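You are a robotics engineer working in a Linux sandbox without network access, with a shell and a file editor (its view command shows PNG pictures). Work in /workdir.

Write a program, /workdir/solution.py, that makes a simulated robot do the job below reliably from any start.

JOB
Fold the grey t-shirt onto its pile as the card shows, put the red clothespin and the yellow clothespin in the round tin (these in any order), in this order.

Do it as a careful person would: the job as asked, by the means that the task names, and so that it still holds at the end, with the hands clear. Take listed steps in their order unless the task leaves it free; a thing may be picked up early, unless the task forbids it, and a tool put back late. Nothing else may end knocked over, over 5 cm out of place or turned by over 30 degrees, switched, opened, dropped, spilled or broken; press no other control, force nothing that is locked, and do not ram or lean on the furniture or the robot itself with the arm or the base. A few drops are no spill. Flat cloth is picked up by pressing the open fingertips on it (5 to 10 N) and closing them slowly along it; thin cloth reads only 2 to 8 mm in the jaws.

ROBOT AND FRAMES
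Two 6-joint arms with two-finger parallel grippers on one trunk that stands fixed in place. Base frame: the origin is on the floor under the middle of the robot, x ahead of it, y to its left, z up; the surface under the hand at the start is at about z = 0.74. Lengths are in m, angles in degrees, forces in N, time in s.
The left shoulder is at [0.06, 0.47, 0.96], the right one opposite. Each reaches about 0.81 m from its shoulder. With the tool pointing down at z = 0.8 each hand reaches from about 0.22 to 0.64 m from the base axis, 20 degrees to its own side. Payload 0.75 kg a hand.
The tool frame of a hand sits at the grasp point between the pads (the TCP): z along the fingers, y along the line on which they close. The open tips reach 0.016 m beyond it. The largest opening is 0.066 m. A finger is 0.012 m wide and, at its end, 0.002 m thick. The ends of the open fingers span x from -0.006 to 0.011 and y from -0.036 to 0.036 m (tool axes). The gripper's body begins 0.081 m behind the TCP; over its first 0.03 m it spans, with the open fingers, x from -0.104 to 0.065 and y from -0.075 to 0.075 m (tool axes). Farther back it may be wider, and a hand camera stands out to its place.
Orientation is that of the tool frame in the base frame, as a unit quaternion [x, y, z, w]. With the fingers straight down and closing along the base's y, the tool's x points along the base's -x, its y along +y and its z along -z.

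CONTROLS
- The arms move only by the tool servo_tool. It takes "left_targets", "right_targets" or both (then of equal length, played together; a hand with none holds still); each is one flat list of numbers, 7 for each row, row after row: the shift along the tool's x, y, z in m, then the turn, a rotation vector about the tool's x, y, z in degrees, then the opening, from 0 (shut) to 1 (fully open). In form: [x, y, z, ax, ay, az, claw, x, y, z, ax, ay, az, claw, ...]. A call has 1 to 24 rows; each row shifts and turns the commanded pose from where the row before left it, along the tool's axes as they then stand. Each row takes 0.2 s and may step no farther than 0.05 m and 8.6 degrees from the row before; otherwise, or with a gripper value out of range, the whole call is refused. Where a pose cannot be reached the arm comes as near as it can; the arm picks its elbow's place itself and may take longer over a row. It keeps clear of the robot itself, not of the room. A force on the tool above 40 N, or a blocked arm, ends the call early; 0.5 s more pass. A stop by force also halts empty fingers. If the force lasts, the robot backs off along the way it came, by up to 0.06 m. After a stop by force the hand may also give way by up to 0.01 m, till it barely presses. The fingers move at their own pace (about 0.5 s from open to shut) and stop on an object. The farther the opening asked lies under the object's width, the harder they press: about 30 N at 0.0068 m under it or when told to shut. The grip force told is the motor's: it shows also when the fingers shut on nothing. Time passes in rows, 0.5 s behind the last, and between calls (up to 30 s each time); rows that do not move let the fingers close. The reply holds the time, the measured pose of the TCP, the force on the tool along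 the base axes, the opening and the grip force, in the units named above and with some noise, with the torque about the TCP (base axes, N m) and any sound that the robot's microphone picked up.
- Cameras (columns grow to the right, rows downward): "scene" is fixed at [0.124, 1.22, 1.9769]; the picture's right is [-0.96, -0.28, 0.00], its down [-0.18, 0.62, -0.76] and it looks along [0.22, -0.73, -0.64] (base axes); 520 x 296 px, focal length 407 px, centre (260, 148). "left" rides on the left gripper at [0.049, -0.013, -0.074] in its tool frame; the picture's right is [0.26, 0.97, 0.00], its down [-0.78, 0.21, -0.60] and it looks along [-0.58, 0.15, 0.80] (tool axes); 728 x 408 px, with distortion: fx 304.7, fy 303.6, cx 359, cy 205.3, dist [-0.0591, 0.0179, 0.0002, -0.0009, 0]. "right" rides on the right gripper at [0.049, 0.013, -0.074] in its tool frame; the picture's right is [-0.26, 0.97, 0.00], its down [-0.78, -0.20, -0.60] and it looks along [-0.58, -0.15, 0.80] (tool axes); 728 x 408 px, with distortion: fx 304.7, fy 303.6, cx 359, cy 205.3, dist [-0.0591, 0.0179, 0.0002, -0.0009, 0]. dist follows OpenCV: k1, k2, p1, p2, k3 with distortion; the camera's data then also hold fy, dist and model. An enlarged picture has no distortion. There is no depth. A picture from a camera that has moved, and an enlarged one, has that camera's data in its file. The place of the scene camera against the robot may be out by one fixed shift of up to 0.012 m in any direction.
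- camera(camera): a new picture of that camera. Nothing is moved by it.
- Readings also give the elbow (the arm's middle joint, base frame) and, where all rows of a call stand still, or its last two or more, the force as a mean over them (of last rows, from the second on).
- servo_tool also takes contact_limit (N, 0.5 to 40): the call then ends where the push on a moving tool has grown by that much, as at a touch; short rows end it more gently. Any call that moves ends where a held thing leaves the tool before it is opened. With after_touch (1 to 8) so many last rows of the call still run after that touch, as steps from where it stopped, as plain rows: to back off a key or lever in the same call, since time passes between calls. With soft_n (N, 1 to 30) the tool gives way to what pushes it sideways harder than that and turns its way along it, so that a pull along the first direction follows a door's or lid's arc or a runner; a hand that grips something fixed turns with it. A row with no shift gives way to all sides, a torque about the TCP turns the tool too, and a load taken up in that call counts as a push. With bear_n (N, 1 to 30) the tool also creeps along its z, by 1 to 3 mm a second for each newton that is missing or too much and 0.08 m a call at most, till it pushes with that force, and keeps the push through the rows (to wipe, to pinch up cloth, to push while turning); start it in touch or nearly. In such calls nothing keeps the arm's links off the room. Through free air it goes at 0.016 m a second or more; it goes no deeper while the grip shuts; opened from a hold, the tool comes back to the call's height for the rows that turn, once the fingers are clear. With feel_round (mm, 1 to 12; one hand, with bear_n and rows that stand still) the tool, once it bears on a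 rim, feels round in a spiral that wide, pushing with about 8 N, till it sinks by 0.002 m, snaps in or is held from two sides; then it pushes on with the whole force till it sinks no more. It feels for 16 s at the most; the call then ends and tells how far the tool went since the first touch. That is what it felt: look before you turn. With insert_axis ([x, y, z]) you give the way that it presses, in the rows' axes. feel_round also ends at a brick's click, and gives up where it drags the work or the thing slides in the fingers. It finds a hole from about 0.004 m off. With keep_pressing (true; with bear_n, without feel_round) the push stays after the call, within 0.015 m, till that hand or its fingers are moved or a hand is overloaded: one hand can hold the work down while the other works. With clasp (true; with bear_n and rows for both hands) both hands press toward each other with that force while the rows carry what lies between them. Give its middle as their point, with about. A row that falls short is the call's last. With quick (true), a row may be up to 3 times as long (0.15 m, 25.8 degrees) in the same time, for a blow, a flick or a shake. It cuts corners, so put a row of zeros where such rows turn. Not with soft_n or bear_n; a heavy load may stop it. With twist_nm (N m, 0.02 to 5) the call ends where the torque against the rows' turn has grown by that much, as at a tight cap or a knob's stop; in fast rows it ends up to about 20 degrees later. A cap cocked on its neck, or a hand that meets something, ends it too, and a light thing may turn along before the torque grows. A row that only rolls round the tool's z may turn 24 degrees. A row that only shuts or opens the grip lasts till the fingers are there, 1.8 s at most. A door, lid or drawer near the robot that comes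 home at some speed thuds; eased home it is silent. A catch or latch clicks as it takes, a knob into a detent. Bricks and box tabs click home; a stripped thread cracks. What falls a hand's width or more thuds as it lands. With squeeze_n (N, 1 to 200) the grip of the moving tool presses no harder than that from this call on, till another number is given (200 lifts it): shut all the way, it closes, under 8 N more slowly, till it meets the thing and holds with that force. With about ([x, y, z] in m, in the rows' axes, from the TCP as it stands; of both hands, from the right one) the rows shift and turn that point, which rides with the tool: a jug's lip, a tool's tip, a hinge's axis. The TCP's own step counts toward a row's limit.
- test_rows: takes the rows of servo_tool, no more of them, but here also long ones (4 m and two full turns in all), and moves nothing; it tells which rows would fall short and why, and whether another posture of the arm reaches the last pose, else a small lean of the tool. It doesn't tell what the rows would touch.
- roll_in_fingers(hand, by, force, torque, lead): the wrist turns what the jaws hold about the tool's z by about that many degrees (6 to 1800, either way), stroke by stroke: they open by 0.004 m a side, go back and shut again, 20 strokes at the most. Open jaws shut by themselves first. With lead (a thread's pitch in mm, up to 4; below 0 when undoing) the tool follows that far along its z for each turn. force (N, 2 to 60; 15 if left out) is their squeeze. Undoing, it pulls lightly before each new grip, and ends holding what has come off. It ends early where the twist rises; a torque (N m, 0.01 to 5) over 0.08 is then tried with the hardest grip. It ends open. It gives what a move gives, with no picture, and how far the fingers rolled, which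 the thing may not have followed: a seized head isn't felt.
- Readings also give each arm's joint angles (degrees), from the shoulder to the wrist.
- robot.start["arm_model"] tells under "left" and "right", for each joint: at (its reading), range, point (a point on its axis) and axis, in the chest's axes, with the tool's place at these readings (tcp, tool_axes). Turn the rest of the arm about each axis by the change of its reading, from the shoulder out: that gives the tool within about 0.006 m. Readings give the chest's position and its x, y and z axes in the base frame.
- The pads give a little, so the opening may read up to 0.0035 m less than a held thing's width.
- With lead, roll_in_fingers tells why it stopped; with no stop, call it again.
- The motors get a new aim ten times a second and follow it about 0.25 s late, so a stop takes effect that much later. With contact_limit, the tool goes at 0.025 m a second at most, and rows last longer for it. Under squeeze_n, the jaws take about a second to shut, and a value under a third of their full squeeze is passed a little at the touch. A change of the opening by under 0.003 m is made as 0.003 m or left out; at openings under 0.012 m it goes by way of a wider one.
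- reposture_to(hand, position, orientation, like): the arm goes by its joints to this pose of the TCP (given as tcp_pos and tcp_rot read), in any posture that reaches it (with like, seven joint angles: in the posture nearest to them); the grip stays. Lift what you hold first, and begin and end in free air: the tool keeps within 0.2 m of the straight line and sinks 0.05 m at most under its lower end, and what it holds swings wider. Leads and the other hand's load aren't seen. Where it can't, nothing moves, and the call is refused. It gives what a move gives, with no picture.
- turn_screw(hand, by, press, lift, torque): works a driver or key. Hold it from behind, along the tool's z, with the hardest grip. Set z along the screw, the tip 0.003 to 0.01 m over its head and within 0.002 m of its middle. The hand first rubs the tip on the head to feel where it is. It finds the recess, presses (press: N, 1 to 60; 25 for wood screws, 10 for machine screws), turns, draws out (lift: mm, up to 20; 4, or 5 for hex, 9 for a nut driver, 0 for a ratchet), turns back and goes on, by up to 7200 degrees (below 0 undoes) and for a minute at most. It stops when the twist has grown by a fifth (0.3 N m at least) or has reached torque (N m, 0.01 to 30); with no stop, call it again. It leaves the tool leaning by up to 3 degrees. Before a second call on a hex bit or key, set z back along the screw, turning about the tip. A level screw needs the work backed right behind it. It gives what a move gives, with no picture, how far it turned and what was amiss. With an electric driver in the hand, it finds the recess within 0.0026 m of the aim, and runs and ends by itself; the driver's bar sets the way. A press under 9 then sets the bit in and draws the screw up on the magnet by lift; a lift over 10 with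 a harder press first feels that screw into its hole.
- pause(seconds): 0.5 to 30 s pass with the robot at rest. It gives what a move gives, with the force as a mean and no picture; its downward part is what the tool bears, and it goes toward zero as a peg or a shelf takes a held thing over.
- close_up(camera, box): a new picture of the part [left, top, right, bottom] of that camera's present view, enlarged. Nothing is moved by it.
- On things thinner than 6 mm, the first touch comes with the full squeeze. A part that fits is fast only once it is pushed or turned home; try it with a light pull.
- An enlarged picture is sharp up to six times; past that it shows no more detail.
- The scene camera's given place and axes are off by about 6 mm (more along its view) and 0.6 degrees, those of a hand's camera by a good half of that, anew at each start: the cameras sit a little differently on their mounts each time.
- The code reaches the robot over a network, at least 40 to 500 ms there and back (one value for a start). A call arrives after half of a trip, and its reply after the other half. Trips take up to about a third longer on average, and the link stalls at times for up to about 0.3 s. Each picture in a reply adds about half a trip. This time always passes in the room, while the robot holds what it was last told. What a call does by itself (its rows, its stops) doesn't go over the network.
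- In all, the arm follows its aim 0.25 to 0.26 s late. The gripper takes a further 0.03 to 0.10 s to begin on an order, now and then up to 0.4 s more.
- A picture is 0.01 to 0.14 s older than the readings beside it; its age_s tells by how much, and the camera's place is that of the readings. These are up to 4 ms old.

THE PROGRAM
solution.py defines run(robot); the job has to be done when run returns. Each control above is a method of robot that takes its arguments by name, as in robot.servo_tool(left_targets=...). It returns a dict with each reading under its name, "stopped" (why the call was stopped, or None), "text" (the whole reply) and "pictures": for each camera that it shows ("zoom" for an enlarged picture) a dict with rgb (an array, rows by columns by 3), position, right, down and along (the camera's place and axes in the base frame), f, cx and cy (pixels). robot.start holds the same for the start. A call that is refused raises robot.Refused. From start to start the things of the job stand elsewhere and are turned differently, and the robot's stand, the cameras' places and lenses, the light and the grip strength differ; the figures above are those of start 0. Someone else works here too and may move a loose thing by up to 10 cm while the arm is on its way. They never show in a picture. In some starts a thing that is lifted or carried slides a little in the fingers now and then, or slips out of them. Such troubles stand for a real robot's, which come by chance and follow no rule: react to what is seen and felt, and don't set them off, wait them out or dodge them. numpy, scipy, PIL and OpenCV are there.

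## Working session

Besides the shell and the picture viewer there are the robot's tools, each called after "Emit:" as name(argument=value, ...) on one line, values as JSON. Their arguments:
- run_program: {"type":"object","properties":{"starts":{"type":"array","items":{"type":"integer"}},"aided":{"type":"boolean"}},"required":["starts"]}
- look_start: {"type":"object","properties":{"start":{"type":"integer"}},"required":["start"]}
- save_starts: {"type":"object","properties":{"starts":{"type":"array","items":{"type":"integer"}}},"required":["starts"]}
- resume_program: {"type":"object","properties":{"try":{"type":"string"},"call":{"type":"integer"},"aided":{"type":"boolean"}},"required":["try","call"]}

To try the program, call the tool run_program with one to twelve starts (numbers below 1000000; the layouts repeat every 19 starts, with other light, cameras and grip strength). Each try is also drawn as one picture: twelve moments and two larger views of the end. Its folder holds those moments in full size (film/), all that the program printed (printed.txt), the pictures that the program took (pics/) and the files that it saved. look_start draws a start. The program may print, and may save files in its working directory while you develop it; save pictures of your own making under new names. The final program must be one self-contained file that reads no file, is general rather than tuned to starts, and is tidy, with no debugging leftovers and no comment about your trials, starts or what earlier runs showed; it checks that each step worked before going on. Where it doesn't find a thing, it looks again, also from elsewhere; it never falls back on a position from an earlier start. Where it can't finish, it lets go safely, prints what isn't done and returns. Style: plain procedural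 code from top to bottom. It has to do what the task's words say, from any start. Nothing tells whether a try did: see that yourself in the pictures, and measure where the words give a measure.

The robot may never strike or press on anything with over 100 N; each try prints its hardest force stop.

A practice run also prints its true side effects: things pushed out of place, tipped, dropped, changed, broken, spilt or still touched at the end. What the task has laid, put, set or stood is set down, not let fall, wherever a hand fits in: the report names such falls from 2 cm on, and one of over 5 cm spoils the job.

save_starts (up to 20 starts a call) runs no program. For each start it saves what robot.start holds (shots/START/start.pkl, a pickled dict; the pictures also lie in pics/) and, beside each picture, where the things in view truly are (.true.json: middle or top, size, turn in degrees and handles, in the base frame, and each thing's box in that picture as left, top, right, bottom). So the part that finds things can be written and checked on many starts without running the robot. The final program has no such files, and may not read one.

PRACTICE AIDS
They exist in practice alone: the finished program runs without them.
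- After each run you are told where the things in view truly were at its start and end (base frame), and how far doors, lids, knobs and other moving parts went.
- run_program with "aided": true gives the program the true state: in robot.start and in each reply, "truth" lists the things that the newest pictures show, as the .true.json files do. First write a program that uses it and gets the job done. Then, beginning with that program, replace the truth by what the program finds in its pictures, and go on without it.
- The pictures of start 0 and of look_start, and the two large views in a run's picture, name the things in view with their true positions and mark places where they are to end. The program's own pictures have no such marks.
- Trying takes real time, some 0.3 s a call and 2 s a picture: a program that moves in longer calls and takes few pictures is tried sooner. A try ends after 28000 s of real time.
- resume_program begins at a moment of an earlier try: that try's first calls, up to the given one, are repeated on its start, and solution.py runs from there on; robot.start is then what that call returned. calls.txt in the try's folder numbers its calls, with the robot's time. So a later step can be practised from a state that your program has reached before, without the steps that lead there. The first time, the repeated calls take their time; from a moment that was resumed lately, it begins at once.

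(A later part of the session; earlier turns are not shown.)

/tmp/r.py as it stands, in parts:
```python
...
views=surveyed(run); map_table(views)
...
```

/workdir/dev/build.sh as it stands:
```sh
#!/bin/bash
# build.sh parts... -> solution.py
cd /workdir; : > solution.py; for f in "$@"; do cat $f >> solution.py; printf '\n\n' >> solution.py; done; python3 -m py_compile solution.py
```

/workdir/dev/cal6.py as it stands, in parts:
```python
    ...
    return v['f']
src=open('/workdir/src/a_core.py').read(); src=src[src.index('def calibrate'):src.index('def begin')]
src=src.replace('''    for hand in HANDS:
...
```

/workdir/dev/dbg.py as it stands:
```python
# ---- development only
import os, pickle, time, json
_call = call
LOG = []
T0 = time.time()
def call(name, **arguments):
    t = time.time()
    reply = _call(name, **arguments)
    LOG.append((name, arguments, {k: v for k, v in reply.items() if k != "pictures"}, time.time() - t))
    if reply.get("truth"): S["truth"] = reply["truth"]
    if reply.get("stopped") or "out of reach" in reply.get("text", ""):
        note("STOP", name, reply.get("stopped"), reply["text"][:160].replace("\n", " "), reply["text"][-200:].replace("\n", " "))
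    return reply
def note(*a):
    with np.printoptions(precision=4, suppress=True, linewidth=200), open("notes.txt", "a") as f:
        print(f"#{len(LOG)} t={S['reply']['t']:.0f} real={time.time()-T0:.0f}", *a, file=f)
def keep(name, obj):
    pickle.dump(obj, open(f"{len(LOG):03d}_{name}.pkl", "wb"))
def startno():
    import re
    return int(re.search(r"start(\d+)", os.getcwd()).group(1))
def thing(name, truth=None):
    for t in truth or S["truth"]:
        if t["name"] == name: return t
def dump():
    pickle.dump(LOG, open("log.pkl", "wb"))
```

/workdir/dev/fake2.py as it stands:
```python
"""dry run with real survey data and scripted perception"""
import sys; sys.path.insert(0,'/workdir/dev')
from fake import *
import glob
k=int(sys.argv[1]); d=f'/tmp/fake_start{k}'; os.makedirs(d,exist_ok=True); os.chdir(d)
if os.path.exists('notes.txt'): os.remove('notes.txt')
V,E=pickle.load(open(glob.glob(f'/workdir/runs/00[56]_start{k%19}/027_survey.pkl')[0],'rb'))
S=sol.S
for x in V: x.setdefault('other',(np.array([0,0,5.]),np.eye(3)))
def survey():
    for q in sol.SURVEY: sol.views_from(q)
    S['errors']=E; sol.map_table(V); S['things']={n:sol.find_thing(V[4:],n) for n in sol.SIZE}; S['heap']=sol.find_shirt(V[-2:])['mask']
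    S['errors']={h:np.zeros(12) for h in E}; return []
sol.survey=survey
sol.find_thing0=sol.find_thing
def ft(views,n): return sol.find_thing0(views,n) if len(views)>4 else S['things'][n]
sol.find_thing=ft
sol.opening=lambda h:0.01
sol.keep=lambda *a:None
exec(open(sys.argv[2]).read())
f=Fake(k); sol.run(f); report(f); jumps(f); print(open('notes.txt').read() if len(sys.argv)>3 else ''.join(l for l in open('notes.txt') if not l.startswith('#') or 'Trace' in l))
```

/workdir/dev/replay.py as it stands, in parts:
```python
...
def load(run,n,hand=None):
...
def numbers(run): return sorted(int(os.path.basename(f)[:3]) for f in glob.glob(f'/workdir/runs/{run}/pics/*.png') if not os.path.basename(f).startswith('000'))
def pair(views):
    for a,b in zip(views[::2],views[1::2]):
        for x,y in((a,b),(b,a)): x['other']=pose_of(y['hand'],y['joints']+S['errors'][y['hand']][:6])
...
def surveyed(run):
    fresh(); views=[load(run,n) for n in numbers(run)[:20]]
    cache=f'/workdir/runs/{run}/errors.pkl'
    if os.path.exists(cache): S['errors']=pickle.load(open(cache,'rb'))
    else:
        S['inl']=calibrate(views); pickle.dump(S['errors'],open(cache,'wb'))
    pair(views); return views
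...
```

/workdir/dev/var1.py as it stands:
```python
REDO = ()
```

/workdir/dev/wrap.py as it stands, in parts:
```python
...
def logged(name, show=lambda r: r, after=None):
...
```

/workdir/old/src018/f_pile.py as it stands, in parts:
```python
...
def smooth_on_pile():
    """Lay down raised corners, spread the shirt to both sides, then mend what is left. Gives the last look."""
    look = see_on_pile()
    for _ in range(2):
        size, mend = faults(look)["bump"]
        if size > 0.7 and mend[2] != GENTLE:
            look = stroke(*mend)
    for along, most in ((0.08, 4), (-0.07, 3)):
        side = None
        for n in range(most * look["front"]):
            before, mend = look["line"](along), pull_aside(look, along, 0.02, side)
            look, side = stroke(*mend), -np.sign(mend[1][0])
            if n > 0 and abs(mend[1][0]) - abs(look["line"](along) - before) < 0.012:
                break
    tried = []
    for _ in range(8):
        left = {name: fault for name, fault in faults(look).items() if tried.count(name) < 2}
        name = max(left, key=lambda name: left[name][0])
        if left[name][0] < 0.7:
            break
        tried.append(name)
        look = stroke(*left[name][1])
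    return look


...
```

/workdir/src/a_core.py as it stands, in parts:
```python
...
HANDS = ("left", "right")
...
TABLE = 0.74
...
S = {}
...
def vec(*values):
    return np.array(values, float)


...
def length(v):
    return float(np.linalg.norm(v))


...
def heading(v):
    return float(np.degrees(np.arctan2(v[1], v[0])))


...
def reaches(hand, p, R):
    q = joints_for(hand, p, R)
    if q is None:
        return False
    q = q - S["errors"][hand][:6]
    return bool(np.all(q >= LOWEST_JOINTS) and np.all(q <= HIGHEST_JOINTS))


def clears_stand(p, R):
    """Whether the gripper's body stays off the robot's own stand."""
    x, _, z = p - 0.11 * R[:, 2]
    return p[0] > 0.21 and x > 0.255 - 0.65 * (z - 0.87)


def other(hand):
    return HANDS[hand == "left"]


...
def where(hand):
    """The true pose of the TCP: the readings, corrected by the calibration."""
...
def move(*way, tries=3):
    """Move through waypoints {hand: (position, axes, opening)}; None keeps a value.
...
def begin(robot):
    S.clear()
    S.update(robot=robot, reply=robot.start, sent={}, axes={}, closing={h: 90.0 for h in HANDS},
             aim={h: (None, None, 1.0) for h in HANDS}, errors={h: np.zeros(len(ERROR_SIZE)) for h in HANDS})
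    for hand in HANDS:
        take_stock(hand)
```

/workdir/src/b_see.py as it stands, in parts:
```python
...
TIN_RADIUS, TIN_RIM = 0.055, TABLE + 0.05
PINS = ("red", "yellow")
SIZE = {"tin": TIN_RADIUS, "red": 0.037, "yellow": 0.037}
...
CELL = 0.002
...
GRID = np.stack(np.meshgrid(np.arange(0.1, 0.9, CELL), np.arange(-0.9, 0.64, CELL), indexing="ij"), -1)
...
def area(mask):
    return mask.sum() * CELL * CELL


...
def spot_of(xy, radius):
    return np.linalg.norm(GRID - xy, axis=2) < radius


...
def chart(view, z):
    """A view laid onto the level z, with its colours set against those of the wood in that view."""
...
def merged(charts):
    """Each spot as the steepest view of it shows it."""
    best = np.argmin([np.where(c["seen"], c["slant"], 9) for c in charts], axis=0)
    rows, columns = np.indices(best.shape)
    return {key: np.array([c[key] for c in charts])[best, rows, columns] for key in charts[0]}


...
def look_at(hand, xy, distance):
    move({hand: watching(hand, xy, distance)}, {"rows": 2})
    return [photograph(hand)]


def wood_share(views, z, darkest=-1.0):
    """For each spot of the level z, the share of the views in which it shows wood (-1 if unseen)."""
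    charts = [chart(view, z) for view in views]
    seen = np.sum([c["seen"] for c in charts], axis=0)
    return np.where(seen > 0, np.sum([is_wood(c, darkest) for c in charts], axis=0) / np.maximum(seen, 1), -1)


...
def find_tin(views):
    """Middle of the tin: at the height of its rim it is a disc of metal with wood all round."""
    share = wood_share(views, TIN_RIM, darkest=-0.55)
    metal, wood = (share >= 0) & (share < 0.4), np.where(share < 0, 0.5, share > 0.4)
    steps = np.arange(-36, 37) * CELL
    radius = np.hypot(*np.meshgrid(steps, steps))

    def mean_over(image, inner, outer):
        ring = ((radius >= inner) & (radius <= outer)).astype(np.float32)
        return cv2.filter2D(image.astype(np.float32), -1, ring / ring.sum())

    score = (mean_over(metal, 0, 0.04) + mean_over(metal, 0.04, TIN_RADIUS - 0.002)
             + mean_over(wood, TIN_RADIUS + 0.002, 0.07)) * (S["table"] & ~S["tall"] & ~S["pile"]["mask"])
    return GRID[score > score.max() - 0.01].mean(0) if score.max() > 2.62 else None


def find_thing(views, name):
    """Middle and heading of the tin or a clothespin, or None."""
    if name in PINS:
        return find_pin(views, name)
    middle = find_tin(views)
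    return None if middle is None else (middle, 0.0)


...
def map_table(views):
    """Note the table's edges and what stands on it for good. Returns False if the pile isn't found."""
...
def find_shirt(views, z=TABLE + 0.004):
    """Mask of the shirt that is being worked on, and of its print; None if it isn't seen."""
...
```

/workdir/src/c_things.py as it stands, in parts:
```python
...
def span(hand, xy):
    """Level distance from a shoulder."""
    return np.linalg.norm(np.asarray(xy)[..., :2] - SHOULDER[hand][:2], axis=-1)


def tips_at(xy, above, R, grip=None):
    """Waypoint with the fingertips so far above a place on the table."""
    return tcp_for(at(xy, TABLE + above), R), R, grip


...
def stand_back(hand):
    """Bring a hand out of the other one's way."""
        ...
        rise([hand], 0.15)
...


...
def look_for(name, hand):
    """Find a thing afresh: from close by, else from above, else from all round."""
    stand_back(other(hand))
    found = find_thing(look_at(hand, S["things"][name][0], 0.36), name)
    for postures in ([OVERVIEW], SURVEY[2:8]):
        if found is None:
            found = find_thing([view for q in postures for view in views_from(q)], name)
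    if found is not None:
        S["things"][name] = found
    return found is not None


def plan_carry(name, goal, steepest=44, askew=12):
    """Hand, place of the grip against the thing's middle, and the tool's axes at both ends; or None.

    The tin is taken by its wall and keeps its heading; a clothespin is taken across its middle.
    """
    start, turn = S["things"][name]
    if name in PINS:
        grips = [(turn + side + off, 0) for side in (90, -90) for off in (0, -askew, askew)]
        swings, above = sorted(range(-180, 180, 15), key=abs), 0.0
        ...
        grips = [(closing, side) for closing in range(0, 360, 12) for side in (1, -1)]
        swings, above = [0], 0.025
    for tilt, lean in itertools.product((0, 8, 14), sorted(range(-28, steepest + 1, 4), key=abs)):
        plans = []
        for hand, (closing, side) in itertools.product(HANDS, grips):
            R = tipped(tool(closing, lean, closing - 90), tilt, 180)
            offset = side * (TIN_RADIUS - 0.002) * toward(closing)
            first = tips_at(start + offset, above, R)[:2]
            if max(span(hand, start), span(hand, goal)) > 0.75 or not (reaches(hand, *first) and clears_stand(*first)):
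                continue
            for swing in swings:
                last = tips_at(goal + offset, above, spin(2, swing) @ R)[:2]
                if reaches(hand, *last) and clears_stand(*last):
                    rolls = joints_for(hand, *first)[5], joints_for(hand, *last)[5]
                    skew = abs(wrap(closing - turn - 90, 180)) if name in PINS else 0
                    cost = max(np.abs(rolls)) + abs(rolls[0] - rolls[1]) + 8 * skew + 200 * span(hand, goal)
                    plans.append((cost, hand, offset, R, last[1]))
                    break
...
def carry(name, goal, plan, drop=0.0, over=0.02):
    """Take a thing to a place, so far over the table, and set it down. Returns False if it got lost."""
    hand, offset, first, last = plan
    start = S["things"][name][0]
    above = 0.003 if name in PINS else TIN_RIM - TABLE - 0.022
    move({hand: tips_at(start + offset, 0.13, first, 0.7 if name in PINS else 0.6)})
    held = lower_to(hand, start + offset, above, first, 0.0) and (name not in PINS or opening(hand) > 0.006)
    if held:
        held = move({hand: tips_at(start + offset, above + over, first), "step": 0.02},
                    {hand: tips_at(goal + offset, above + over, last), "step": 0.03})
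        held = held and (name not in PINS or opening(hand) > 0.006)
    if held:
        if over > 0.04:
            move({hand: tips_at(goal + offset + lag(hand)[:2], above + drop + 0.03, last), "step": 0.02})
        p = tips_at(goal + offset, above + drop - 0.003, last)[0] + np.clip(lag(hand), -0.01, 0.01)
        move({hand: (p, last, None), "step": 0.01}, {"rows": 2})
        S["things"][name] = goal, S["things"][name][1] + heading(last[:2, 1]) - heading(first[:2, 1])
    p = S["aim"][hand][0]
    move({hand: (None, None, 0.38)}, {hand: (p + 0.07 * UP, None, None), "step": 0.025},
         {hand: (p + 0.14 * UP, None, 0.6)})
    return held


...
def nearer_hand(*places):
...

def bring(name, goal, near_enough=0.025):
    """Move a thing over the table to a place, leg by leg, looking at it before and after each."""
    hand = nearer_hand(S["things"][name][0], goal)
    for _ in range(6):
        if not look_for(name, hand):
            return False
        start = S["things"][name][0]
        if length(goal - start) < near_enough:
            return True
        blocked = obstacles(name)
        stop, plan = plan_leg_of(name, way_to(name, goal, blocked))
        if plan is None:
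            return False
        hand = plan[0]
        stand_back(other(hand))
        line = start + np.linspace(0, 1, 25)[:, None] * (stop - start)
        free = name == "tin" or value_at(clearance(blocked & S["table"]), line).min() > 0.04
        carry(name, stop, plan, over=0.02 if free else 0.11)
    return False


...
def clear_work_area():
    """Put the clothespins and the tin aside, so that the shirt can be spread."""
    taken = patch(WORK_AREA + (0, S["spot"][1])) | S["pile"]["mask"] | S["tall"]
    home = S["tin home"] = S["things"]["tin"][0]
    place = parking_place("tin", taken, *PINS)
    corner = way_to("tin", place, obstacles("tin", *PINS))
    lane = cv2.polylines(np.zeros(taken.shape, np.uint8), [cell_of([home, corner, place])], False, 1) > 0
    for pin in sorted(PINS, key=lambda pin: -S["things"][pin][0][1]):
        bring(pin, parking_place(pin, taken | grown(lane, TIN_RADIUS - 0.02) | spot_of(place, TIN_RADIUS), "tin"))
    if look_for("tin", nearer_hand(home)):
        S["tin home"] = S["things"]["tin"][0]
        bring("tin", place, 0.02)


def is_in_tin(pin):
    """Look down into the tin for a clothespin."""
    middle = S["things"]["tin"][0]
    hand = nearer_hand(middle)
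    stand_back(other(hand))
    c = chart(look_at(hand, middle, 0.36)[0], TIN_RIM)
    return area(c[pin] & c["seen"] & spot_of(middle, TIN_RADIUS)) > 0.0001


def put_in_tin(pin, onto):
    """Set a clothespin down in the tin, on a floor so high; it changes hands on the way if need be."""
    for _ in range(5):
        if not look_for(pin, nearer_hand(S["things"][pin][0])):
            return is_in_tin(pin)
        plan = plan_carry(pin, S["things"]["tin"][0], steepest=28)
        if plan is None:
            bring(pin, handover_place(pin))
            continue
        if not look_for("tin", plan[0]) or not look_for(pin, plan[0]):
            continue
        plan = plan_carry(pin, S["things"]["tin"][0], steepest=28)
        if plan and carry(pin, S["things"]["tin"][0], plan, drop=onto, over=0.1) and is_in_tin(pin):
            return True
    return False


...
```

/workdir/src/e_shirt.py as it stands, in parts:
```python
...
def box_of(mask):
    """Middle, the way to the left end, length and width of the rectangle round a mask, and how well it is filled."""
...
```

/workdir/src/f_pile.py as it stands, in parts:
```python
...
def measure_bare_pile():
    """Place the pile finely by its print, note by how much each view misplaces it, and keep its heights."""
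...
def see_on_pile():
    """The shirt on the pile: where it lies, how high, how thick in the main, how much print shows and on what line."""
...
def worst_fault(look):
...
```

```bash
cd /workdir && cat > /tmp/k.py <<'E'
import pickle,glob,numpy as np,re
exec(open('/workdir/dev/replay.py').read())
pts=[]
for f in sorted(glob.glob('/workdir/runs/01[3-9]_start*/log.pkl')+glob.glob('/workdir/runs/02*_start*/log.pkl')):
    L=pickle.load(open(f,'rb'))
    for i,e in enumerate(L):
        r=e[2]
        if e[0]!='servo_tool': continue
        m=re.search(r'(left|right) hand out of reach.*',r['text'])
        if m or r['stopped']: print(f.split('/')[-2],i,r['stopped'] and r['stopped'][:70],m and m[0][:4]+m[0][55:160],r['left_tcp_pos'],r['right_tcp_pos']) if f.split('/')[-2]>'018' else 0
        for h in HANDS:
            p=np.array(r[h+'_tcp_pos']);R=Rotation.from_quat(r[h+'_tcp_rot']).as_matrix()
            q=p+R@vec(-0.104,0,-0.095)
            if q[0]<0.215 and q[2]<0.86: pts.append((round(q[0],3),round(q[2],3),round(q[1],2),h,bool(m and 'body' in m[0]),f.split('/')[-2],i))
for p in sorted(pts,key=lambda p:p[0]+1.5*max(p[1]-0.82,0))[:25]: print(*p)
E
python /tmp/k.py | cut -c1-230
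```

```text
018_start0 127 stopped in row 9 (left hand): the held thing left the tool; the comman None [0.5443, 0.2141, 0.7585] [0.2305, -0.2225, 1.3689]
018_start0 200 stopped in row 8 (right hand): the held thing left the tool; the comma None [0.5048, 0.1524, 0.7577] [0.3038, -0.1859, 0.7596]
018_start12 103 stopped in row 9 (right hand): the held thing left the tool; the comma None [0.4734, 0.2901, 0.7585] [0.5362, -0.0952, 0.7605]
018_start12 137 stopped in row 9 (left hand): the held thing left the tool; the comman None [0.3135, -0.1418, 0.7637] [0.4681, -0.1365, 0.7603]
018_start14 143 stopped in row 8 (left hand): the held thing left the tool; the comman None [0.4819, 0.2618, 0.7578] [0.5557, -0.0803, 0.7636]
018_start14 180 stopped in row 2 (right hand): the force on the tool passed its limit  None [0.3193, 0.062, 0.7887] [0.4862, 0.0688, 0.8047]
018_start16 105 stopped in row 6 (left hand): the held thing left the tool; the comman None [0.516, 0.2507, 0.7584] [0.5032, -0.1333, 0.7574]
018_start16 233 stopped in row 6 (right hand): the held thing left the tool; the comma None [0.2332, 0.2241, 1.3632] [0.4538, -0.4845, 0.8032]
018_start17 109 stopped in row 7 (left hand): the held thing left the tool; the comman None [0.445, 0.0554, 0.7598] [0.2309, -0.2165, 1.3754]
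018_start17 138 stopped in row 8 (left hand): the held thing left the tool; the comman None [0.4832, 0.2872, 0.7593] [0.5139, -0.1009, 0.7622]
018_start17 159 stopped in row 9 (left hand): the held thing left the tool; the comman None [0.3167, -0.1441, 0.7616] [0.4707, -0.1459, 0.7631]
018_start17 163 stopped in row 2 (right hand): the force on the tool passed its limit  None [0.3101, 0.0733, 0.7933] [0.4769, 0.0668, 0.7994]
018_start3 114 stopped in row 9 (right hand): the held thing left the tool; the comma None [0.509, 0.2535, 0.7584] [0.4851, -0.1466, 0.759]
018_start6 93 None leftn: row 11 (row 11: the arm is stretched; short by 0.007 m and 1.0 degrees) [0.7001, 0.3044, 1.1261] [0.6984, -0.0775, 1.2188]
018_start6 141 stopped in row 8 (right hand): the held thing left the tool; the comma None [0.5745, 0.1176, 0.7596] [0.322, -0.1773, 0.7603]
018_start6 153 stopped in row 9 (right hand): the held thing left the tool; the comma None [0.4652, 0.2383, 0.7604] [0.426, -0.1586, 0.7578]
018_start9 92 stopped in row 9 (right hand): the held thing left the tool; the comma None [0.3925, 0.3034, 1.0512] [0.4027, 0.0296, 0.755]
018_start9 136 stopped in row 9 (left hand): the held thing left the tool; the comman None [0.2957, -0.1493, 0.763] [0.4484, -0.1515, 0.7577]
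018_start9 152 stopped in row 8 (right hand): the held thing left the tool; the comma None [0.2341, 0.2282, 1.3701] [0.3628, -0.0671, 0.7594]
019_start19 250 stopped in row 9 (left hand): the held thing left the tool; the comman None [0.452, 0.2237, 0.7578] [0.2284, -0.2235, 1.3733]
019_start20 117 stopped in row 9 (right hand): the force on the tool passed its limit  None [0.4356, 0.0782, 0.7609] [0.3029, -0.1855, 0.7542]
019_start20 156 stopped in row 9 (left hand): the held thing left the tool; the comman None [0.4793, 0.1503, 0.7576] [0.2843, -0.191, 0.7542]
019_start20 181 stopped in row 8 (left hand): the held thing left the tool; the comman None [0.4952, 0.2429, 0.7582] [0.465, -0.1488, 0.7572]
019_start20 203 stopped in row 8 (right hand): the held thing left the tool; the comma None [0.3036, -0.1403, 0.7609] [0.4593, -0.1423, 0.7574]
019_start20 221 stopped in row 8 (right hand): the held thing left the tool; the comma None [0.2402, 0.2311, 1.3607] [0.373, -0.0497, 0.76]
019_start24 164 stopped in row 7 (right hand): the held thing left the tool; the comma None [0.6155, 0.1404, 0.755] [0.5157, -0.1771, 0.7576]
019_start25 107 stopped in row 9 (right hand): the held thing left the tool; the comma None [0.4922, 0.2715, 0.7603] [0.4976, -0.1193, 0.7577]
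019_start25 143 stopped in row 8 (right hand): the held thing left the tool; the comma None [0.2255, 0.2237, 1.3719] [0.3698, -0.0502, 0.7614]
019_start27 38 stopped in row 6 (right hand): the force on the tool passed its limit  None [0.2941, 0.4299, 1.0469] [0.2754, -0.3695, 0.7549]
019_start27 128 stopped in row 6 (right hand): the force on the tool passed its limit  None [0.5883, 0.061, 0.757] [0.2866, -0.1552, 0.7547]
019_start27 159 stopped in row 8 (right hand): the held thing left the tool; the comma None [0.3995, 0.3216, 1.0513] [0.3686, 0.0019, 0.7557]
019_start27 189 stopped in row 5 (left hand): the force on the tool passed its limit a None [0.2914, 0.2882, 0.7576] [0.2413, -0.2181, 1.366]
019_start27 255 stopped in row 8 (left hand): the held thing left the tool; the comman None [0.274, 0.28, 0.7574] [0.241, -0.2186, 1.3673]
019_start28 105 stopped in row 9 (left hand): the held thing left the tool; the comman None [0.4864, 0.2693, 0.7584] [0.502, -0.1235, 0.7566]
019_start32 93 stopped in row 8 (right hand): the held thing left the tool; the comma None [0.3957, 0.3042, 1.0534] [0.3905, 0.0203, 0.7598]
019_start32 128 stopped in row 9 (right hand): the held thing left the tool; the comma None [0.6375, 0.1746, 0.7646] [0.5136, -0.1604, 0.7595]
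019_start32 153 stopped in row 8 (right hand): the held thing left the tool; the comma None [0.226, 0.2223, 1.369] [0.3641, -0.0557, 0.7627]
019_start33 105 stopped in row 9 (right hand): the held thing left the tool; the comma None [0.5316, 0.2456, 0.7576] [0.497, -0.1379, 0.7601]
019_start35 105 stopped in row 8 (right hand): the held thing left the tool; the comma None [0.5432, 0.2399, 0.7586] [0.4834, -0.1488, 0.7575]
019_start35 126 stopped in row 7 (right hand): the held thing left the tool; the comma None [0.3018, -0.1414, 0.7612] [0.4494, -0.1539, 0.7581]
019_start35 285 stopped in row 7 (left hand): the held thing left the tool; the comman None [0.3978, 0.1513, 0.7653] [0.237, -0.222, 1.3647]
019_start35 342 stopped in row 8 (left hand): the held thing left the tool; the comman None [0.4945, 0.2542, 0.7585] [0.4598, -0.1427, 0.7574]
019_start37 85 stopped in row 6 (left hand): the held thing left the tool; the comman None [0.4303, 0.129, 0.7577] [0.2396, -0.2287, 1.3555]
021_start35 12 stopped in row 6 (right hand): the force on the tool passed its limit  None [0.2354, 0.2343, 1.3667] [0.3745, -0.1002, 0.7724]
022_start35 12 stopped in row 8 (right hand): the held thing left the tool; the comma None [0.2354, 0.2342, 1.3667] [0.366, -0.0572, 0.759]
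026_start22 285 None righan: row 10 (row 10: the arm would meet the other arm; short by 0.044 m and 7.0 degrees) [0.3049, 0.0382, 1.0058] [0.3247, -0.0602, 0.9028]
026_start23 129 stopped in row 9 (left hand): the held thing left the tool; the comman None [0.4914, 0.2267, 0.7593] [0.4968, -0.1322, 0.7579]
026_start23 181 stopped in row 8 (right hand): the force on the tool passed its limit  None [0.5619, 0.0165, 0.7611] [0.2852, -0.273, 0.7567]
026_start23 209 stopped in row 9 (right hand): the held thing left the tool; the comma None [0.5068, 0.1597, 0.7591] [0.4719, -0.235, 0.7594]
026_start26 123 stopped in row 9 (right hand): the held thing left the tool; the comma None [0.4026, 0.302, 1.055] [0.3638, 0.0495, 0.7571]
026_start26 134 stopped in row 9 (right hand): the held thing left the tool; the comma None [0.2871, 0.2218, 0.7742] [0.5469, -0.0156, 0.7617]
026_start29 88 stopped in row 9 (left hand): the held thing left the tool; the comman None [0.4252, 0.0444, 0.7577] [0.2274, -0.223, 1.3672]
026_start30 126 stopped in row 8 (right hand): the held thing left the tool; the comma None [0.5976, 0.0608, 0.761] [0.3267, -0.1414, 0.758]
026_start30 160 stopped in row 7 (right hand): the force on the tool passed its limit  None [0.5408, 0.1048, 0.7614] [0.3203, -0.1721, 0.7551]
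026_start43 83 stopped in row 9 (right hand): the held thing left the tool; the comma None [0.2445, 0.2232, 1.3628] [0.3482, -0.2237, 0.758]
026_start43 126 stopped in row 9 (left hand): the held thing left the tool; the comman None [0.4725, 0.233, 0.7582] [0.5184, -0.145, 0.7573]
026_start43 140 stopped in row 9 (left hand): the held thing left the tool; the comman None [0.4828, 0.2002, 0.7578] [0.4523, -0.1835, 0.7576]
026_start43 180 stopped in row 8 (left hand): the held thing left the tool; the comman None [0.3829, 0.25, 0.7583] [0.4597, -0.1514, 0.7576]
026_start43 193 stopped in row 9 (left hand): the held thing left the tool; the comman None [0.5402, 0.1735, 0.7579] [0.2341, -0.2274, 1.3613]
026_start43 217 stopped in row 9 (right hand): the force on the tool passed its limit  None [0.5681, 0.026, 0.7602] [0.2811, -0.222, 0.7551]
026_start46 124 stopped in row 6 (right hand): the force on the tool passed its limit  None [0.4782, 0.1036, 0.7566] [0.285, -0.2121, 0.7555]
026_start46 148 stopped in row 7 (left hand): the held thing left the tool; the comman None [0.4896, 0.2639, 0.7573] [0.4755, -0.1376, 0.7574]
026_start46 314 stopped in row 4 (right hand): the force on the tool passed its limit  None [0.2935, 0.4328, 1.0461] [0.2923, -0.798, 0.7543]
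026_start54 103 stopped in row 8 (left hand): the held thing left the tool; the comman None [0.4825, 0.2766, 0.7583] [0.5038, -0.115, 0.7571]
026_start56 114 stopped in row 7 (right hand): the held thing left the tool; the comma None [0.6296, 0.1724, 0.7565] [0.516, -0.1685, 0.7574]
0.189 0.82 0.01 left False 018_start9 352
0.201 0.82 -0.1 right False 016_start5 273
0.209 0.796 -0.0 left False 018_start14 293
0.21 0.824 -0.01 left False 018_start14 292
0.183 0.843 -0.54 right True 014_start12 224
0.185 0.842 -0.54 right True 014_start12 222
0.201 0.84 -0.1 right False 016_start5 272
0.184 0.853 0.0 left False 018_start9 351
0.2 0.851 -0.35 right False 014_start4 63
0.201 0.855 -0.35 right False 016_start4 63
0.212 0.85 0.19 left False 019_start27 255
0.204 0.857 -0.35 right False 013_start4 63
```

```bash
cd /workdir && python - <<'E'
def sub(f,a,b,n=1):
    s=open(f).read(); assert s.count(a)==n,(f,a,s.count(a)); open(f,'w').write(s.replace(a,b))
sub('src/a_core.py','''    """Whether the gripper's body stays off the robot's own stand."""
    x, _, z = p - 0.11 * R[:, 2]
    return p[0] > 0.21 and x > 0.255 - 0.65 * (z - 0.87)''','''    """Whether the gripper's body, its long side too, stays off the robot's own stand."""
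    (x, _, z), side = p - 0.11 * R[:, 2], p + R @ vec(-0.104, 0, -0.095)
    return p[0] > 0.21 and x > 0.255 - 0.65 * (z - 0.87) and side[0] > 0.21 - 1.5 * max(side[2] - 0.82, 0)''')
sub('src/a_core.py','''sent={}, axes={}, closing''','''sent={}, axes={}, misses=[], closing''')
sub('src/b_see.py','''    """Middle of the tin: at the height of its rim it is a disc of metal with wood all round."""
    share = wood_share(views, TIN_RIM, darkest=-0.55)
    metal, wood = (share >= 0) & (share < 0.4), np.where(share < 0, 0.5, share > 0.4)
''','''    """Middle of the tin: at the height of its rim it is a disc of metal with wood all round.

    Its wall may mirror a clothespin in a dull wood colour, and the wood round it lies in its shade.
    """
    bright, shaded = (wood_share(views, TIN_RIM, darkest) for darkest in (-0.4, -0.55))
    metal, wood = (bright >= 0) & (bright < 0.4), np.where(shaded < 0, 0.5, shaded > 0.4)
''')
sub('src/c_things.py','''def plan_carry(''','''def missed_twice(start, R):
    """Whether this grip at this place has been tried in vain more than once."""
    return sum(length(start - place) < 0.015 and np.sum(R * axes) > 2.88 for place, axes in S["misses"]) > 1


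def plan_carry(''')
sub('src/c_things.py','''            if max(span(hand, start), span(hand, goal)) > 0.75 or not (reaches(hand, *first) and clears_stand(*first)):
''','''            if max(span(hand, start), span(hand, goal)) > 0.75 or missed_twice(start, R) \\
                    or not (reaches(hand, *first) and clears_stand(*first)):
''')
sub('src/c_things.py','''    move({hand: tips_at(start + offset, 0.13, first, 0.7 if name in PINS else 0.6)})
''','''    stand_back(other(hand))
    move({hand: tips_at(start + offset, 0.13, first, 0.7 if name in PINS else 0.6)})
''')
sub('src/c_things.py','''heading(last[:2, 1]) - heading(first[:2, 1])
''','''heading(last[:2, 1]) - heading(first[:2, 1])
    else:
        S["misses"].append((start, first))
''')
sub('src/c_things.py','''        hand = plan[0]
        stand_back(other(hand))
''','''        hand = plan[0]
''')
sub('src/c_things.py','''    for _ in range(6):
        if not look_for(name, hand):''','''    for _ in range(8):
        if not look_for(name, hand):''')
sub('src/c_things.py','''    """Look down into the tin for a clothespin."""
    middle = S["things"]["tin"][0]
    hand = nearer_hand(middle)
    stand_back(other(hand))
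    c = chart(look_at(hand, middle, 0.36)[0], TIN_RIM)
''','''    """Find the tin afresh and look down into it for a clothespin."""
    look_for("tin", nearer_hand(S["things"]["tin"][0]))
    middle = S["things"]["tin"][0]
    stand_back(other(nearer_hand(middle)))
    c = chart(look_at(nearer_hand(middle), middle, 0.36)[0], TIN_RIM)
''')
sub('src/c_things.py','''    for _ in range(5):
        if not look_for(pin''','''    for _ in range(8):
        if not look_for(pin''')
E
awk 'length>120{print FILENAME":"FNR": "$0}' src/*.py
cat > /tmp/u.py <<'E'
exec(open('/workdir/dev/replay.py').read())
steps = np.arange(-36, 37) * CELL
radius = np.hypot(*np.meshgrid(steps, steps))
def mean_over(image, inner, outer):
    ring = ((radius >= inner) & (radius <= outer)).astype(np.float32)
    return cv2.filter2D(image.astype(np.float32), -1, ring / ring.sum())
def tin_score(views):
    bright, shaded = (wood_share(views, TIN_RIM, darkest) for darkest in (-0.4, -0.55))
    metal, wood = (bright >= 0) & (bright < 0.4), np.where(shaded < 0, 0.5, shaded > 0.4)
    score=(mean_over(metal, 0, 0.04) + mean_over(metal, 0.04, TIN_RADIUS - 0.002)+ mean_over(wood, TIN_RADIUS + 0.002, 0.07))* (S["table"] & ~S["tall"] & ~S["pile"]["mask"]); i=np.unravel_index(score.argmax(),score.shape)
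    return GRID[score > score.max() - 0.01].mean(0),score.max(),(score*~spot_of(GRID[i],0.07)).max()
old={}; exec(open('/workdir/old/clean027.py').read(),old)
for d in sorted(glob.glob('/workdir/runs/027_start*')):
    r=os.path.basename(d); views=surveyed(r); map_table(views); old['S'].update(S)
    zs=[int(os.path.basename(f)[:3]) for f in sorted(glob.glob(d+'/pics/*zoom.png'))]
    hs=[int(os.path.basename(f)[:3]) for f in sorted(glob.glob(d+'/pics/*t.png'))]
    ns=[n for n in hs if n>zs[-1]] if zs else []
    if r.endswith('52'): ns=ns[:-14]
    out=[]; fp=0
    for what in [views[4:]]+[[load(r,n)] for n in hs[21:32]+ns]:
        p,s,f=tin_score(what); fp=max(fp,f); o=old['find_tin'](what)
        out.append('%.2f'%s+('' if o is None and s<2.62 else '(new)' if o is None else '(%d)'%(1000*length(o-p))))
    print(r,'fp %.2f'%fp,*out,flush=True)
E
cat > /tmp/v.py <<'E'
exec(open('/workdir/dev/replay.py').read())
old={}; exec(open('/workdir/old/clean027.py').read(),old)
done=set()
for d in sorted(glob.glob('/workdir/runs/02[67]_start*')):
    r=os.path.basename(d); k=int(r.split('start')[1])%19
    if k in done: continue
    done.add(k); views=surveyed(r); map_table(views); S['misses']=[]
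    S['things']={n:find_thing(views[4:],n) for n in SIZE}; S['heap']=find_shirt(views[-4:])['mask']
    log=[]
    look_for=lambda *a:True
    def carry(name,goal,plan,drop=0,over=0):
        old['S'].update(S); start=S['things'][name][0]
        o=None
        for askew in (12,28,44):
            o=o or old['plan_carry'](name,goal,**({'steepest':28} if drop else {'askew':askew}))
        same=o is not None and o[0]==plan[0] and np.allclose(o[2],plan[2]) and np.allclose(o[3],plan[3])
        log.append(name[0]+plan[0][0].upper()+('' if same else '*'))
        S["things"][name] = goal, S["things"][name][1] + heading(plan[3][:2, 1]) - heading(plan[2][:2, 1]); return True
    is_in_tin=lambda pin:True
    clear_work_area(); log.append('|'); S["heap"] = S["pile"]["mask"]
    ok=[bring("tin", S["tin home"])]
    for pin in PINS: ok.append(put_in_tin(pin,0.004)); del S['things'][pin]
    print(r,k,*log,ok,flush=True)
E
(OMP_NUM_THREADS=1 python /tmp/v.py > /tmp/s0.txt 2>&1 &  OMP_NUM_THREADS=1 python /tmp/u.py > /tmp/s1.txt 2>&1; wait); cat /tmp/s0.txt /tmp/s1.txt
```

```text
026_start22 3 yL yL rR tR | tR rR yL yL [True, True, True]
026_start23 4 rR yR tR tR | tR rR yR [True, True, True]
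026_start26 7 rL rR yR tR tR tR | tR rR yR [True, True, True]
026_start29 10 yR rR tL tR | tR tL rR yR [True, True, True]
026_start30 11 rR yR tL | tL rR rL yR yL [True, True, True]
026_start31 12 yL rL tL | tL rL yL [True, True, True]
026_start36 17 rL rR yR tL tR | tR rR yR [True, True, True]
026_start38 0 yL rL tL | tL rL yL [True, True, True]
026_start43 5 rL rR yR tR | tR tL rR yR* yL [True, True, True]
026_start46 8 rR yR tL | tL rR rL yR yL [True, True, True]
026_start54 16 rL yL tL | tL rL yL [True, True, True]
026_start56 18 rL yL tL | tL rL yL [True, True, True]
027_start39 1 yL rR tL tR | tR tL rR rL yL [True, True, True]
027_start40 2 rL yR tL tR tR | tR tL rL yR yL [True, True, True]
027_start44 6 rL yL tL | tL rL yL [True, True, True]
027_start47 9 yL rR tL | tL rR rL* yL [True, True, True]
027_start51 13 yL rL rR tL | tL rR rL yL [True, True, True]
027_start52 14 yL rR tL | tL rR rL* yL [True, True, True]
027_start53 15 yL rL tL | tL rL yL [True, True, True]
027_start39 fp 2.56 3.00(1) 2.49 2.50 2.20 2.57 2.16 2.92(0) 2.85(0) 2.89(0) 2.96(0) 2.86(0) 2.49 2.95(0) 2.91(1) 2.90(0) 2.17 2.17 2.82(1) 2.83(1) 2.90(0) 2.89(0) 2.90(0) 2.20 2.90(0) 2.20 2.88(0) 2.88(0)
027_start40 fp 2.49 3.00(0) 2.91(2) 2.48 2.19 2.47 2.15 2.92(0) 2.87(0) 2.80(0) 2.80(0) 2.94(0) 2.87(0) 2.97(0) 2.91(0) 2.87(0) 2.20 2.91(0) 2.21 2.92(0) 2.15 2.15 2.90(0) 2.91(0) 2.92(0) 1.89 2.86(0) 2.87(0)
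027_start42 fp 2.50 3.00(0) 2.98(0) 3.00(0) 2.87(1) 2.39 2.51 1.71 2.46 2.99(0) 2.91(1) 2.36 2.49
027_start44 fp 2.51 3.00(1) 2.93(0) 2.96(0) 1.73 2.47 2.46 2.93(0) 2.92(0) 2.76(0) 2.53 2.49 2.42 2.79(0) 2.89(0) 1.88 2.91(0) 1.98 2.90(0) 2.46 2.92(0) 2.46 2.88(1) 2.88(0)
027_start45 fp 2.50 3.00(1) 2.97(1) 2.94(0) 2.70(0) 2.14 2.34 1.68 2.95(1) 2.95(1) 2.93(1) 2.82(0) 2.95(0) 2.97(0) 2.94(0) 2.14 2.94(1) 2.14 2.92(0) 1.68 2.93(0) 1.68 2.92(1) 2.92(1)
027_start47 fp 2.50 3.00(1) 2.49 2.98(0) 2.21 2.95(0) 2.48 2.91(0) 2.88(1) 2.87(0) 2.79(2) 2.49 2.74(1) 2.88(0) 2.88(1) 2.40 2.39 2.30 2.44 2.87(1) 2.44 2.88(0) 2.20 2.91(0) 2.21 2.85(1) 2.85(2)
027_start48 fp 2.49 3.00(0) 2.98(1) 2.29 2.14 2.95(0) 2.44 2.76(2) 2.92(0) 2.78(2) 2.94(0) 2.55 2.50 2.95(0) 2.94(0) 2.81(0) 2.42 2.77(1) 2.43 2.82(1) 2.14 2.88(1) 2.15 2.89(0) 2.90(0)
027_start49 fp 2.49 3.00(1) 2.49 2.53 2.44 2.49 2.15 2.89(1) 2.89(2) 2.79(0) 2.96(0) 2.48 2.96(0) 2.86(0) 2.89(1) 1.78 1.78 2.94(0) 2.96(1) 2.86(1) 2.41 2.84(1) 2.09 2.09 2.99(1) 2.98(0) 2.86(1) 2.41 2.84(1) 2.84(1)
027_start51 fp 2.49 3.00(1) 2.49 2.30 2.20 2.30 2.47 2.47 2.46 2.39 2.44 2.88(0) 2.86(0) 2.85(0) 2.88(0) 2.45 2.45 2.82(0) 2.86(0) 2.85(0) 2.82(0) 2.83(0) 2.21 2.88(0) 2.20 2.82(0) 2.82(0)
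027_start52 fp 2.61 3.00(1) 2.49 2.13 2.54 2.93(0) 2.36 2.87(1) 2.86(1) 2.75(0) 2.93(1) 2.49 2.94(1) 2.86(0) 2.87(1) 2.36 2.36 2.91(0) 2.47 2.88(0) 2.48 2.90(0) 2.86(0) 2.91(0) 2.98(0) 2.79(1) 2.78(0) 2.97(0) 2.83(1) 2.78(0) 2.50 2.88(1) 2.58 2.75(new) 2.75(new)
027_start53 fp 2.50 3.00(1) 2.49 2.96(0) 2.35 2.75(2) 1.89 2.84(0) 2.84(0) 2.76(0) 2.48 2.49 2.44 2.83(0) 2.81(0) 1.89 2.84(0) 1.78 2.78(0) 2.28 2.86(0) 2.28 2.74(0) 2.75(0)
027_start55 fp 2.53 3.00(0) 2.99(0) 2.91(0) 2.60 2.32 2.92(0) 2.24 2.89(0) 2.95(0) 2.79(2) 2.94(0) 2.88(1) 2.96(0) 2.93(0) 2.29 2.96(0) 2.29 2.88(1) 2.32 2.95(0) 2.30 2.88(0) 2.88(0)
```

```bash
cd /workdir && sed -i 's/score.max() > 2.62/score.max() > 2.66/' src/b_see.py && cat > /tmp/w.py <<'E'
exec(open('/workdir/dev/replay.py').read())
r=sys.argv[1]; d='/workdir/runs/'+r
_load=load; G={}
def load(run,n):
    v=_load(run,n); g,gam,blur=G.get(v['hand'],((1,1,1),1,0))
    im=255*(v['picture']['rgb']/255.*g).clip(0,1)**gam
    if blur: im=cv2.GaussianBlur(im,(0,0),blur)+np.random.randn(*im.shape)*3
    v['picture']['rgb']=im.clip(0,255).astype(np.uint8); return v
zs=[int(os.path.basename(f)[:3]) for f in sorted(glob.glob(d+'/pics/*zoom.png'))]
hs=[n for n in numbers(r) if n not in zs]
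ref=None
N=(1,1,1)
for name,L,R in (('plain',(N,1,0),(N,1,0)),('cold',((.7,1,1.2),1,0),((.65,.95,1.15),1,0)),('warm',((1.2,1,.75),1,0),((1.25,1,.7),1,0)),('green/pink',((.9,1.15,.9),1,0),((1.05,.85,1.1),1,0)),
                 ('dark',((.55,)*3,1,0),((.5,)*3,1,0)),('bright',((1.4,)*3,1,0),((1.45,)*3,1,0)),('flat',(N,.8,0),(N,.8,0)),('hard',(N,1.25,0),(N,1.25,0)),('soft',(N,1,1.0),(N,1,1.0))):
    G.update(left=L,right=R)
    views=surveyed(r)
    if not map_table(views): print(r,name,'NO PILE'); continue
    found={n:find_thing(views[4:],n) for n in SIZE}; S['things']={n:p for n,p in found.items() if p is not None}
    heap=find_shirt(views[-4:])
    a=np.r_[S['near'],S['left'],S['pile']['middle'],heading(S['pile']['collar'])/1000,area(S['tall'])/10,[x for n in SIZE for x in (found[n][0] if found[n] else (9,9))],area(heap['mask']) if heap else 9]
    S['things']={}
    two=[load(r,n) for n in [n for n in hs if n<zs[0]][-2:]]; pair(two); sh=find_shirt(two,TABLE+0.016); b=box_of(sh['mask'])
    pile_views=lambda:[load(r,n) for n in zs[:3]]
    measure_bare_pile()
    pile_views=lambda:[load(r,n) for n in zs[-3:]]
    look=see_on_pile(); last=load(r,hs[-1]); tin=find_tin([last])
    c=chart(last,TIN_RIM)
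    if ref is None: ref=a
    print(r,name,'diff %.4f (%d)'%(np.abs(a-ref).max(),np.abs(a-ref).argmax()),'box %.3f %.3f'%(b['length'],b['width']),'print',area(sh['print']),'worst %.2f'%worst_fault(look),'tin',tin,[round(float(1e4*area(c[p]&c['seen']&spot_of(tin,TIN_RADIUS))),1) for p in PINS] if tin is not None else '',flush=True)
E
(OMP_NUM_THREADS=1 python /tmp/w.py 027_start39 > /tmp/s0.txt 2>&1 &  OMP_NUM_THREADS=1 python /tmp/w.py 027_start49 > /tmp/s1.txt 2>&1; wait); cat /tmp/s0.txt /tmp/s1.txt
```

```text
027_start39 plain diff 0.0000 (0) box 0.238 0.215 print 0.0 worst 0.63 tin [0.548 0.173] [5.9, 7.4]
027_start39 cold diff 0.0010 (7) box 0.238 0.214 print 0.0 worst 0.63 tin [0.54733333 0.17333333] [5.9, 7.5]
027_start39 warm diff 0.0004 (7) box 0.238 0.215 print 0.0 worst 0.63 tin [0.548 0.173] [5.9, 7.4]
027_start39 green/pink diff 0.0004 (7) box 0.238 0.215 print 0.0 worst 0.64 tin [0.548 0.173] [6.0, 7.4]
027_start39 dark diff 0.0020 (0) box 0.238 0.214 print 0.0 worst 0.63 tin [0.54733333 0.17333333] [5.9, 7.4]
027_start39 bright diff 0.0006 (10) box 0.238 0.215 print 0.0 worst 0.63 tin [0.548 0.174] [6.0, 7.5]
027_start39 flat diff 0.0100 (0) box 0.237 0.212 print 0.0 worst 0.90 tin [0.54733333 0.17266667] [5.6, 7.1]
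027_start39 hard diff 0.0040 (0) box 0.241 0.217 print 0.0 worst 0.70 tin [0.54733333 0.17266667] [6.0, 7.5]
027_start39 soft diff 0.0021 (9) box 0.239 0.214 print 0.0 worst 0.74 tin [0.548 0.174] [5.8, 7.7]
027_start49 plain diff 0.0000 (0) box 0.246 0.212 print 0.0 worst 0.83 tin [0.673 0.178] [1.8, 7.8]
027_start49 cold diff 0.0009 (11) box 0.246 0.212 print 0.0 worst 0.83 tin [0.673 0.178] [1.9, 7.8]
027_start49 warm diff 0.0015 (4) box 0.248 0.212 print 0.0 worst 0.70 tin [0.673 0.178] [1.8, 7.8]
027_start49 green/pink diff 0.0000 (8) box 0.246 0.212 print 0.0 worst 0.83 tin [0.673 0.178] [2.0, 7.7]
027_start49 dark diff 0.0002 (8) box 0.246 0.212 print 0.0 worst 0.83 tin [0.673 0.178] [1.8, 7.8]
027_start49 bright diff 0.0054 (12) box 0.244 0.208 print 0.0 worst 0.83 tin [0.673 0.178] [2.0, 7.8]
027_start49 flat diff 0.0040 (1) box 0.246 0.210 print 0.0 worst 1.05 tin [0.673 0.177] [1.5, 7.7]
027_start49 hard diff 0.0020 (1) box 0.250 0.214 print 0.0 worst 0.73 tin [0.674 0.18 ] [4.1, 7.6]
027_start49 soft diff 0.0020 (0) box 0.246 0.212 print 0.0 worst 0.90 tin [0.673 0.178] [1.8, 7.9]
```

```bash
cd /workdir && cat > dev/t29.py <<'E'
def do_job():
    missing = survey()
    if missing:
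        print("not found:", missing); return
    clear_work_area()
    bring("tin", S["tin home"])
    onto = 0.004
    for pin in PINS:
        if put_in_tin(pin, onto):
            del S["things"][pin]
            onto += 0.011
        else:
            print("The", pin, "clothespin is not in the tin.")
    if not bring("tin", S["tin home"], near_enough=0.035):
        print("The tin is not back in its place.")
    print("misses", [m[0].round(3) for m in S["misses"]])
logged("carry"); logged("look_for", lambda r: (r, {k: (v[0].round(3), round(v[1])) for k, v in S["things"].items()}))
E
dev/build.sh src/[a-g]_*.py dev/dbg.py dev/wrap.py dev/var1.py && timeout 500 python dev/fake2.py 22 /workdir/dev/fk3.py v 2>&1 | cut -c1-150 | grep -v " pile {" | tail -4;  dev/build.sh src/[a-g]_*.py dev/dbg.py dev/wrap.py dev/var1.py dev/t29.py
```

```text
  File "<string>", line 14, in see_shirt
IndexError: list index out of range
```

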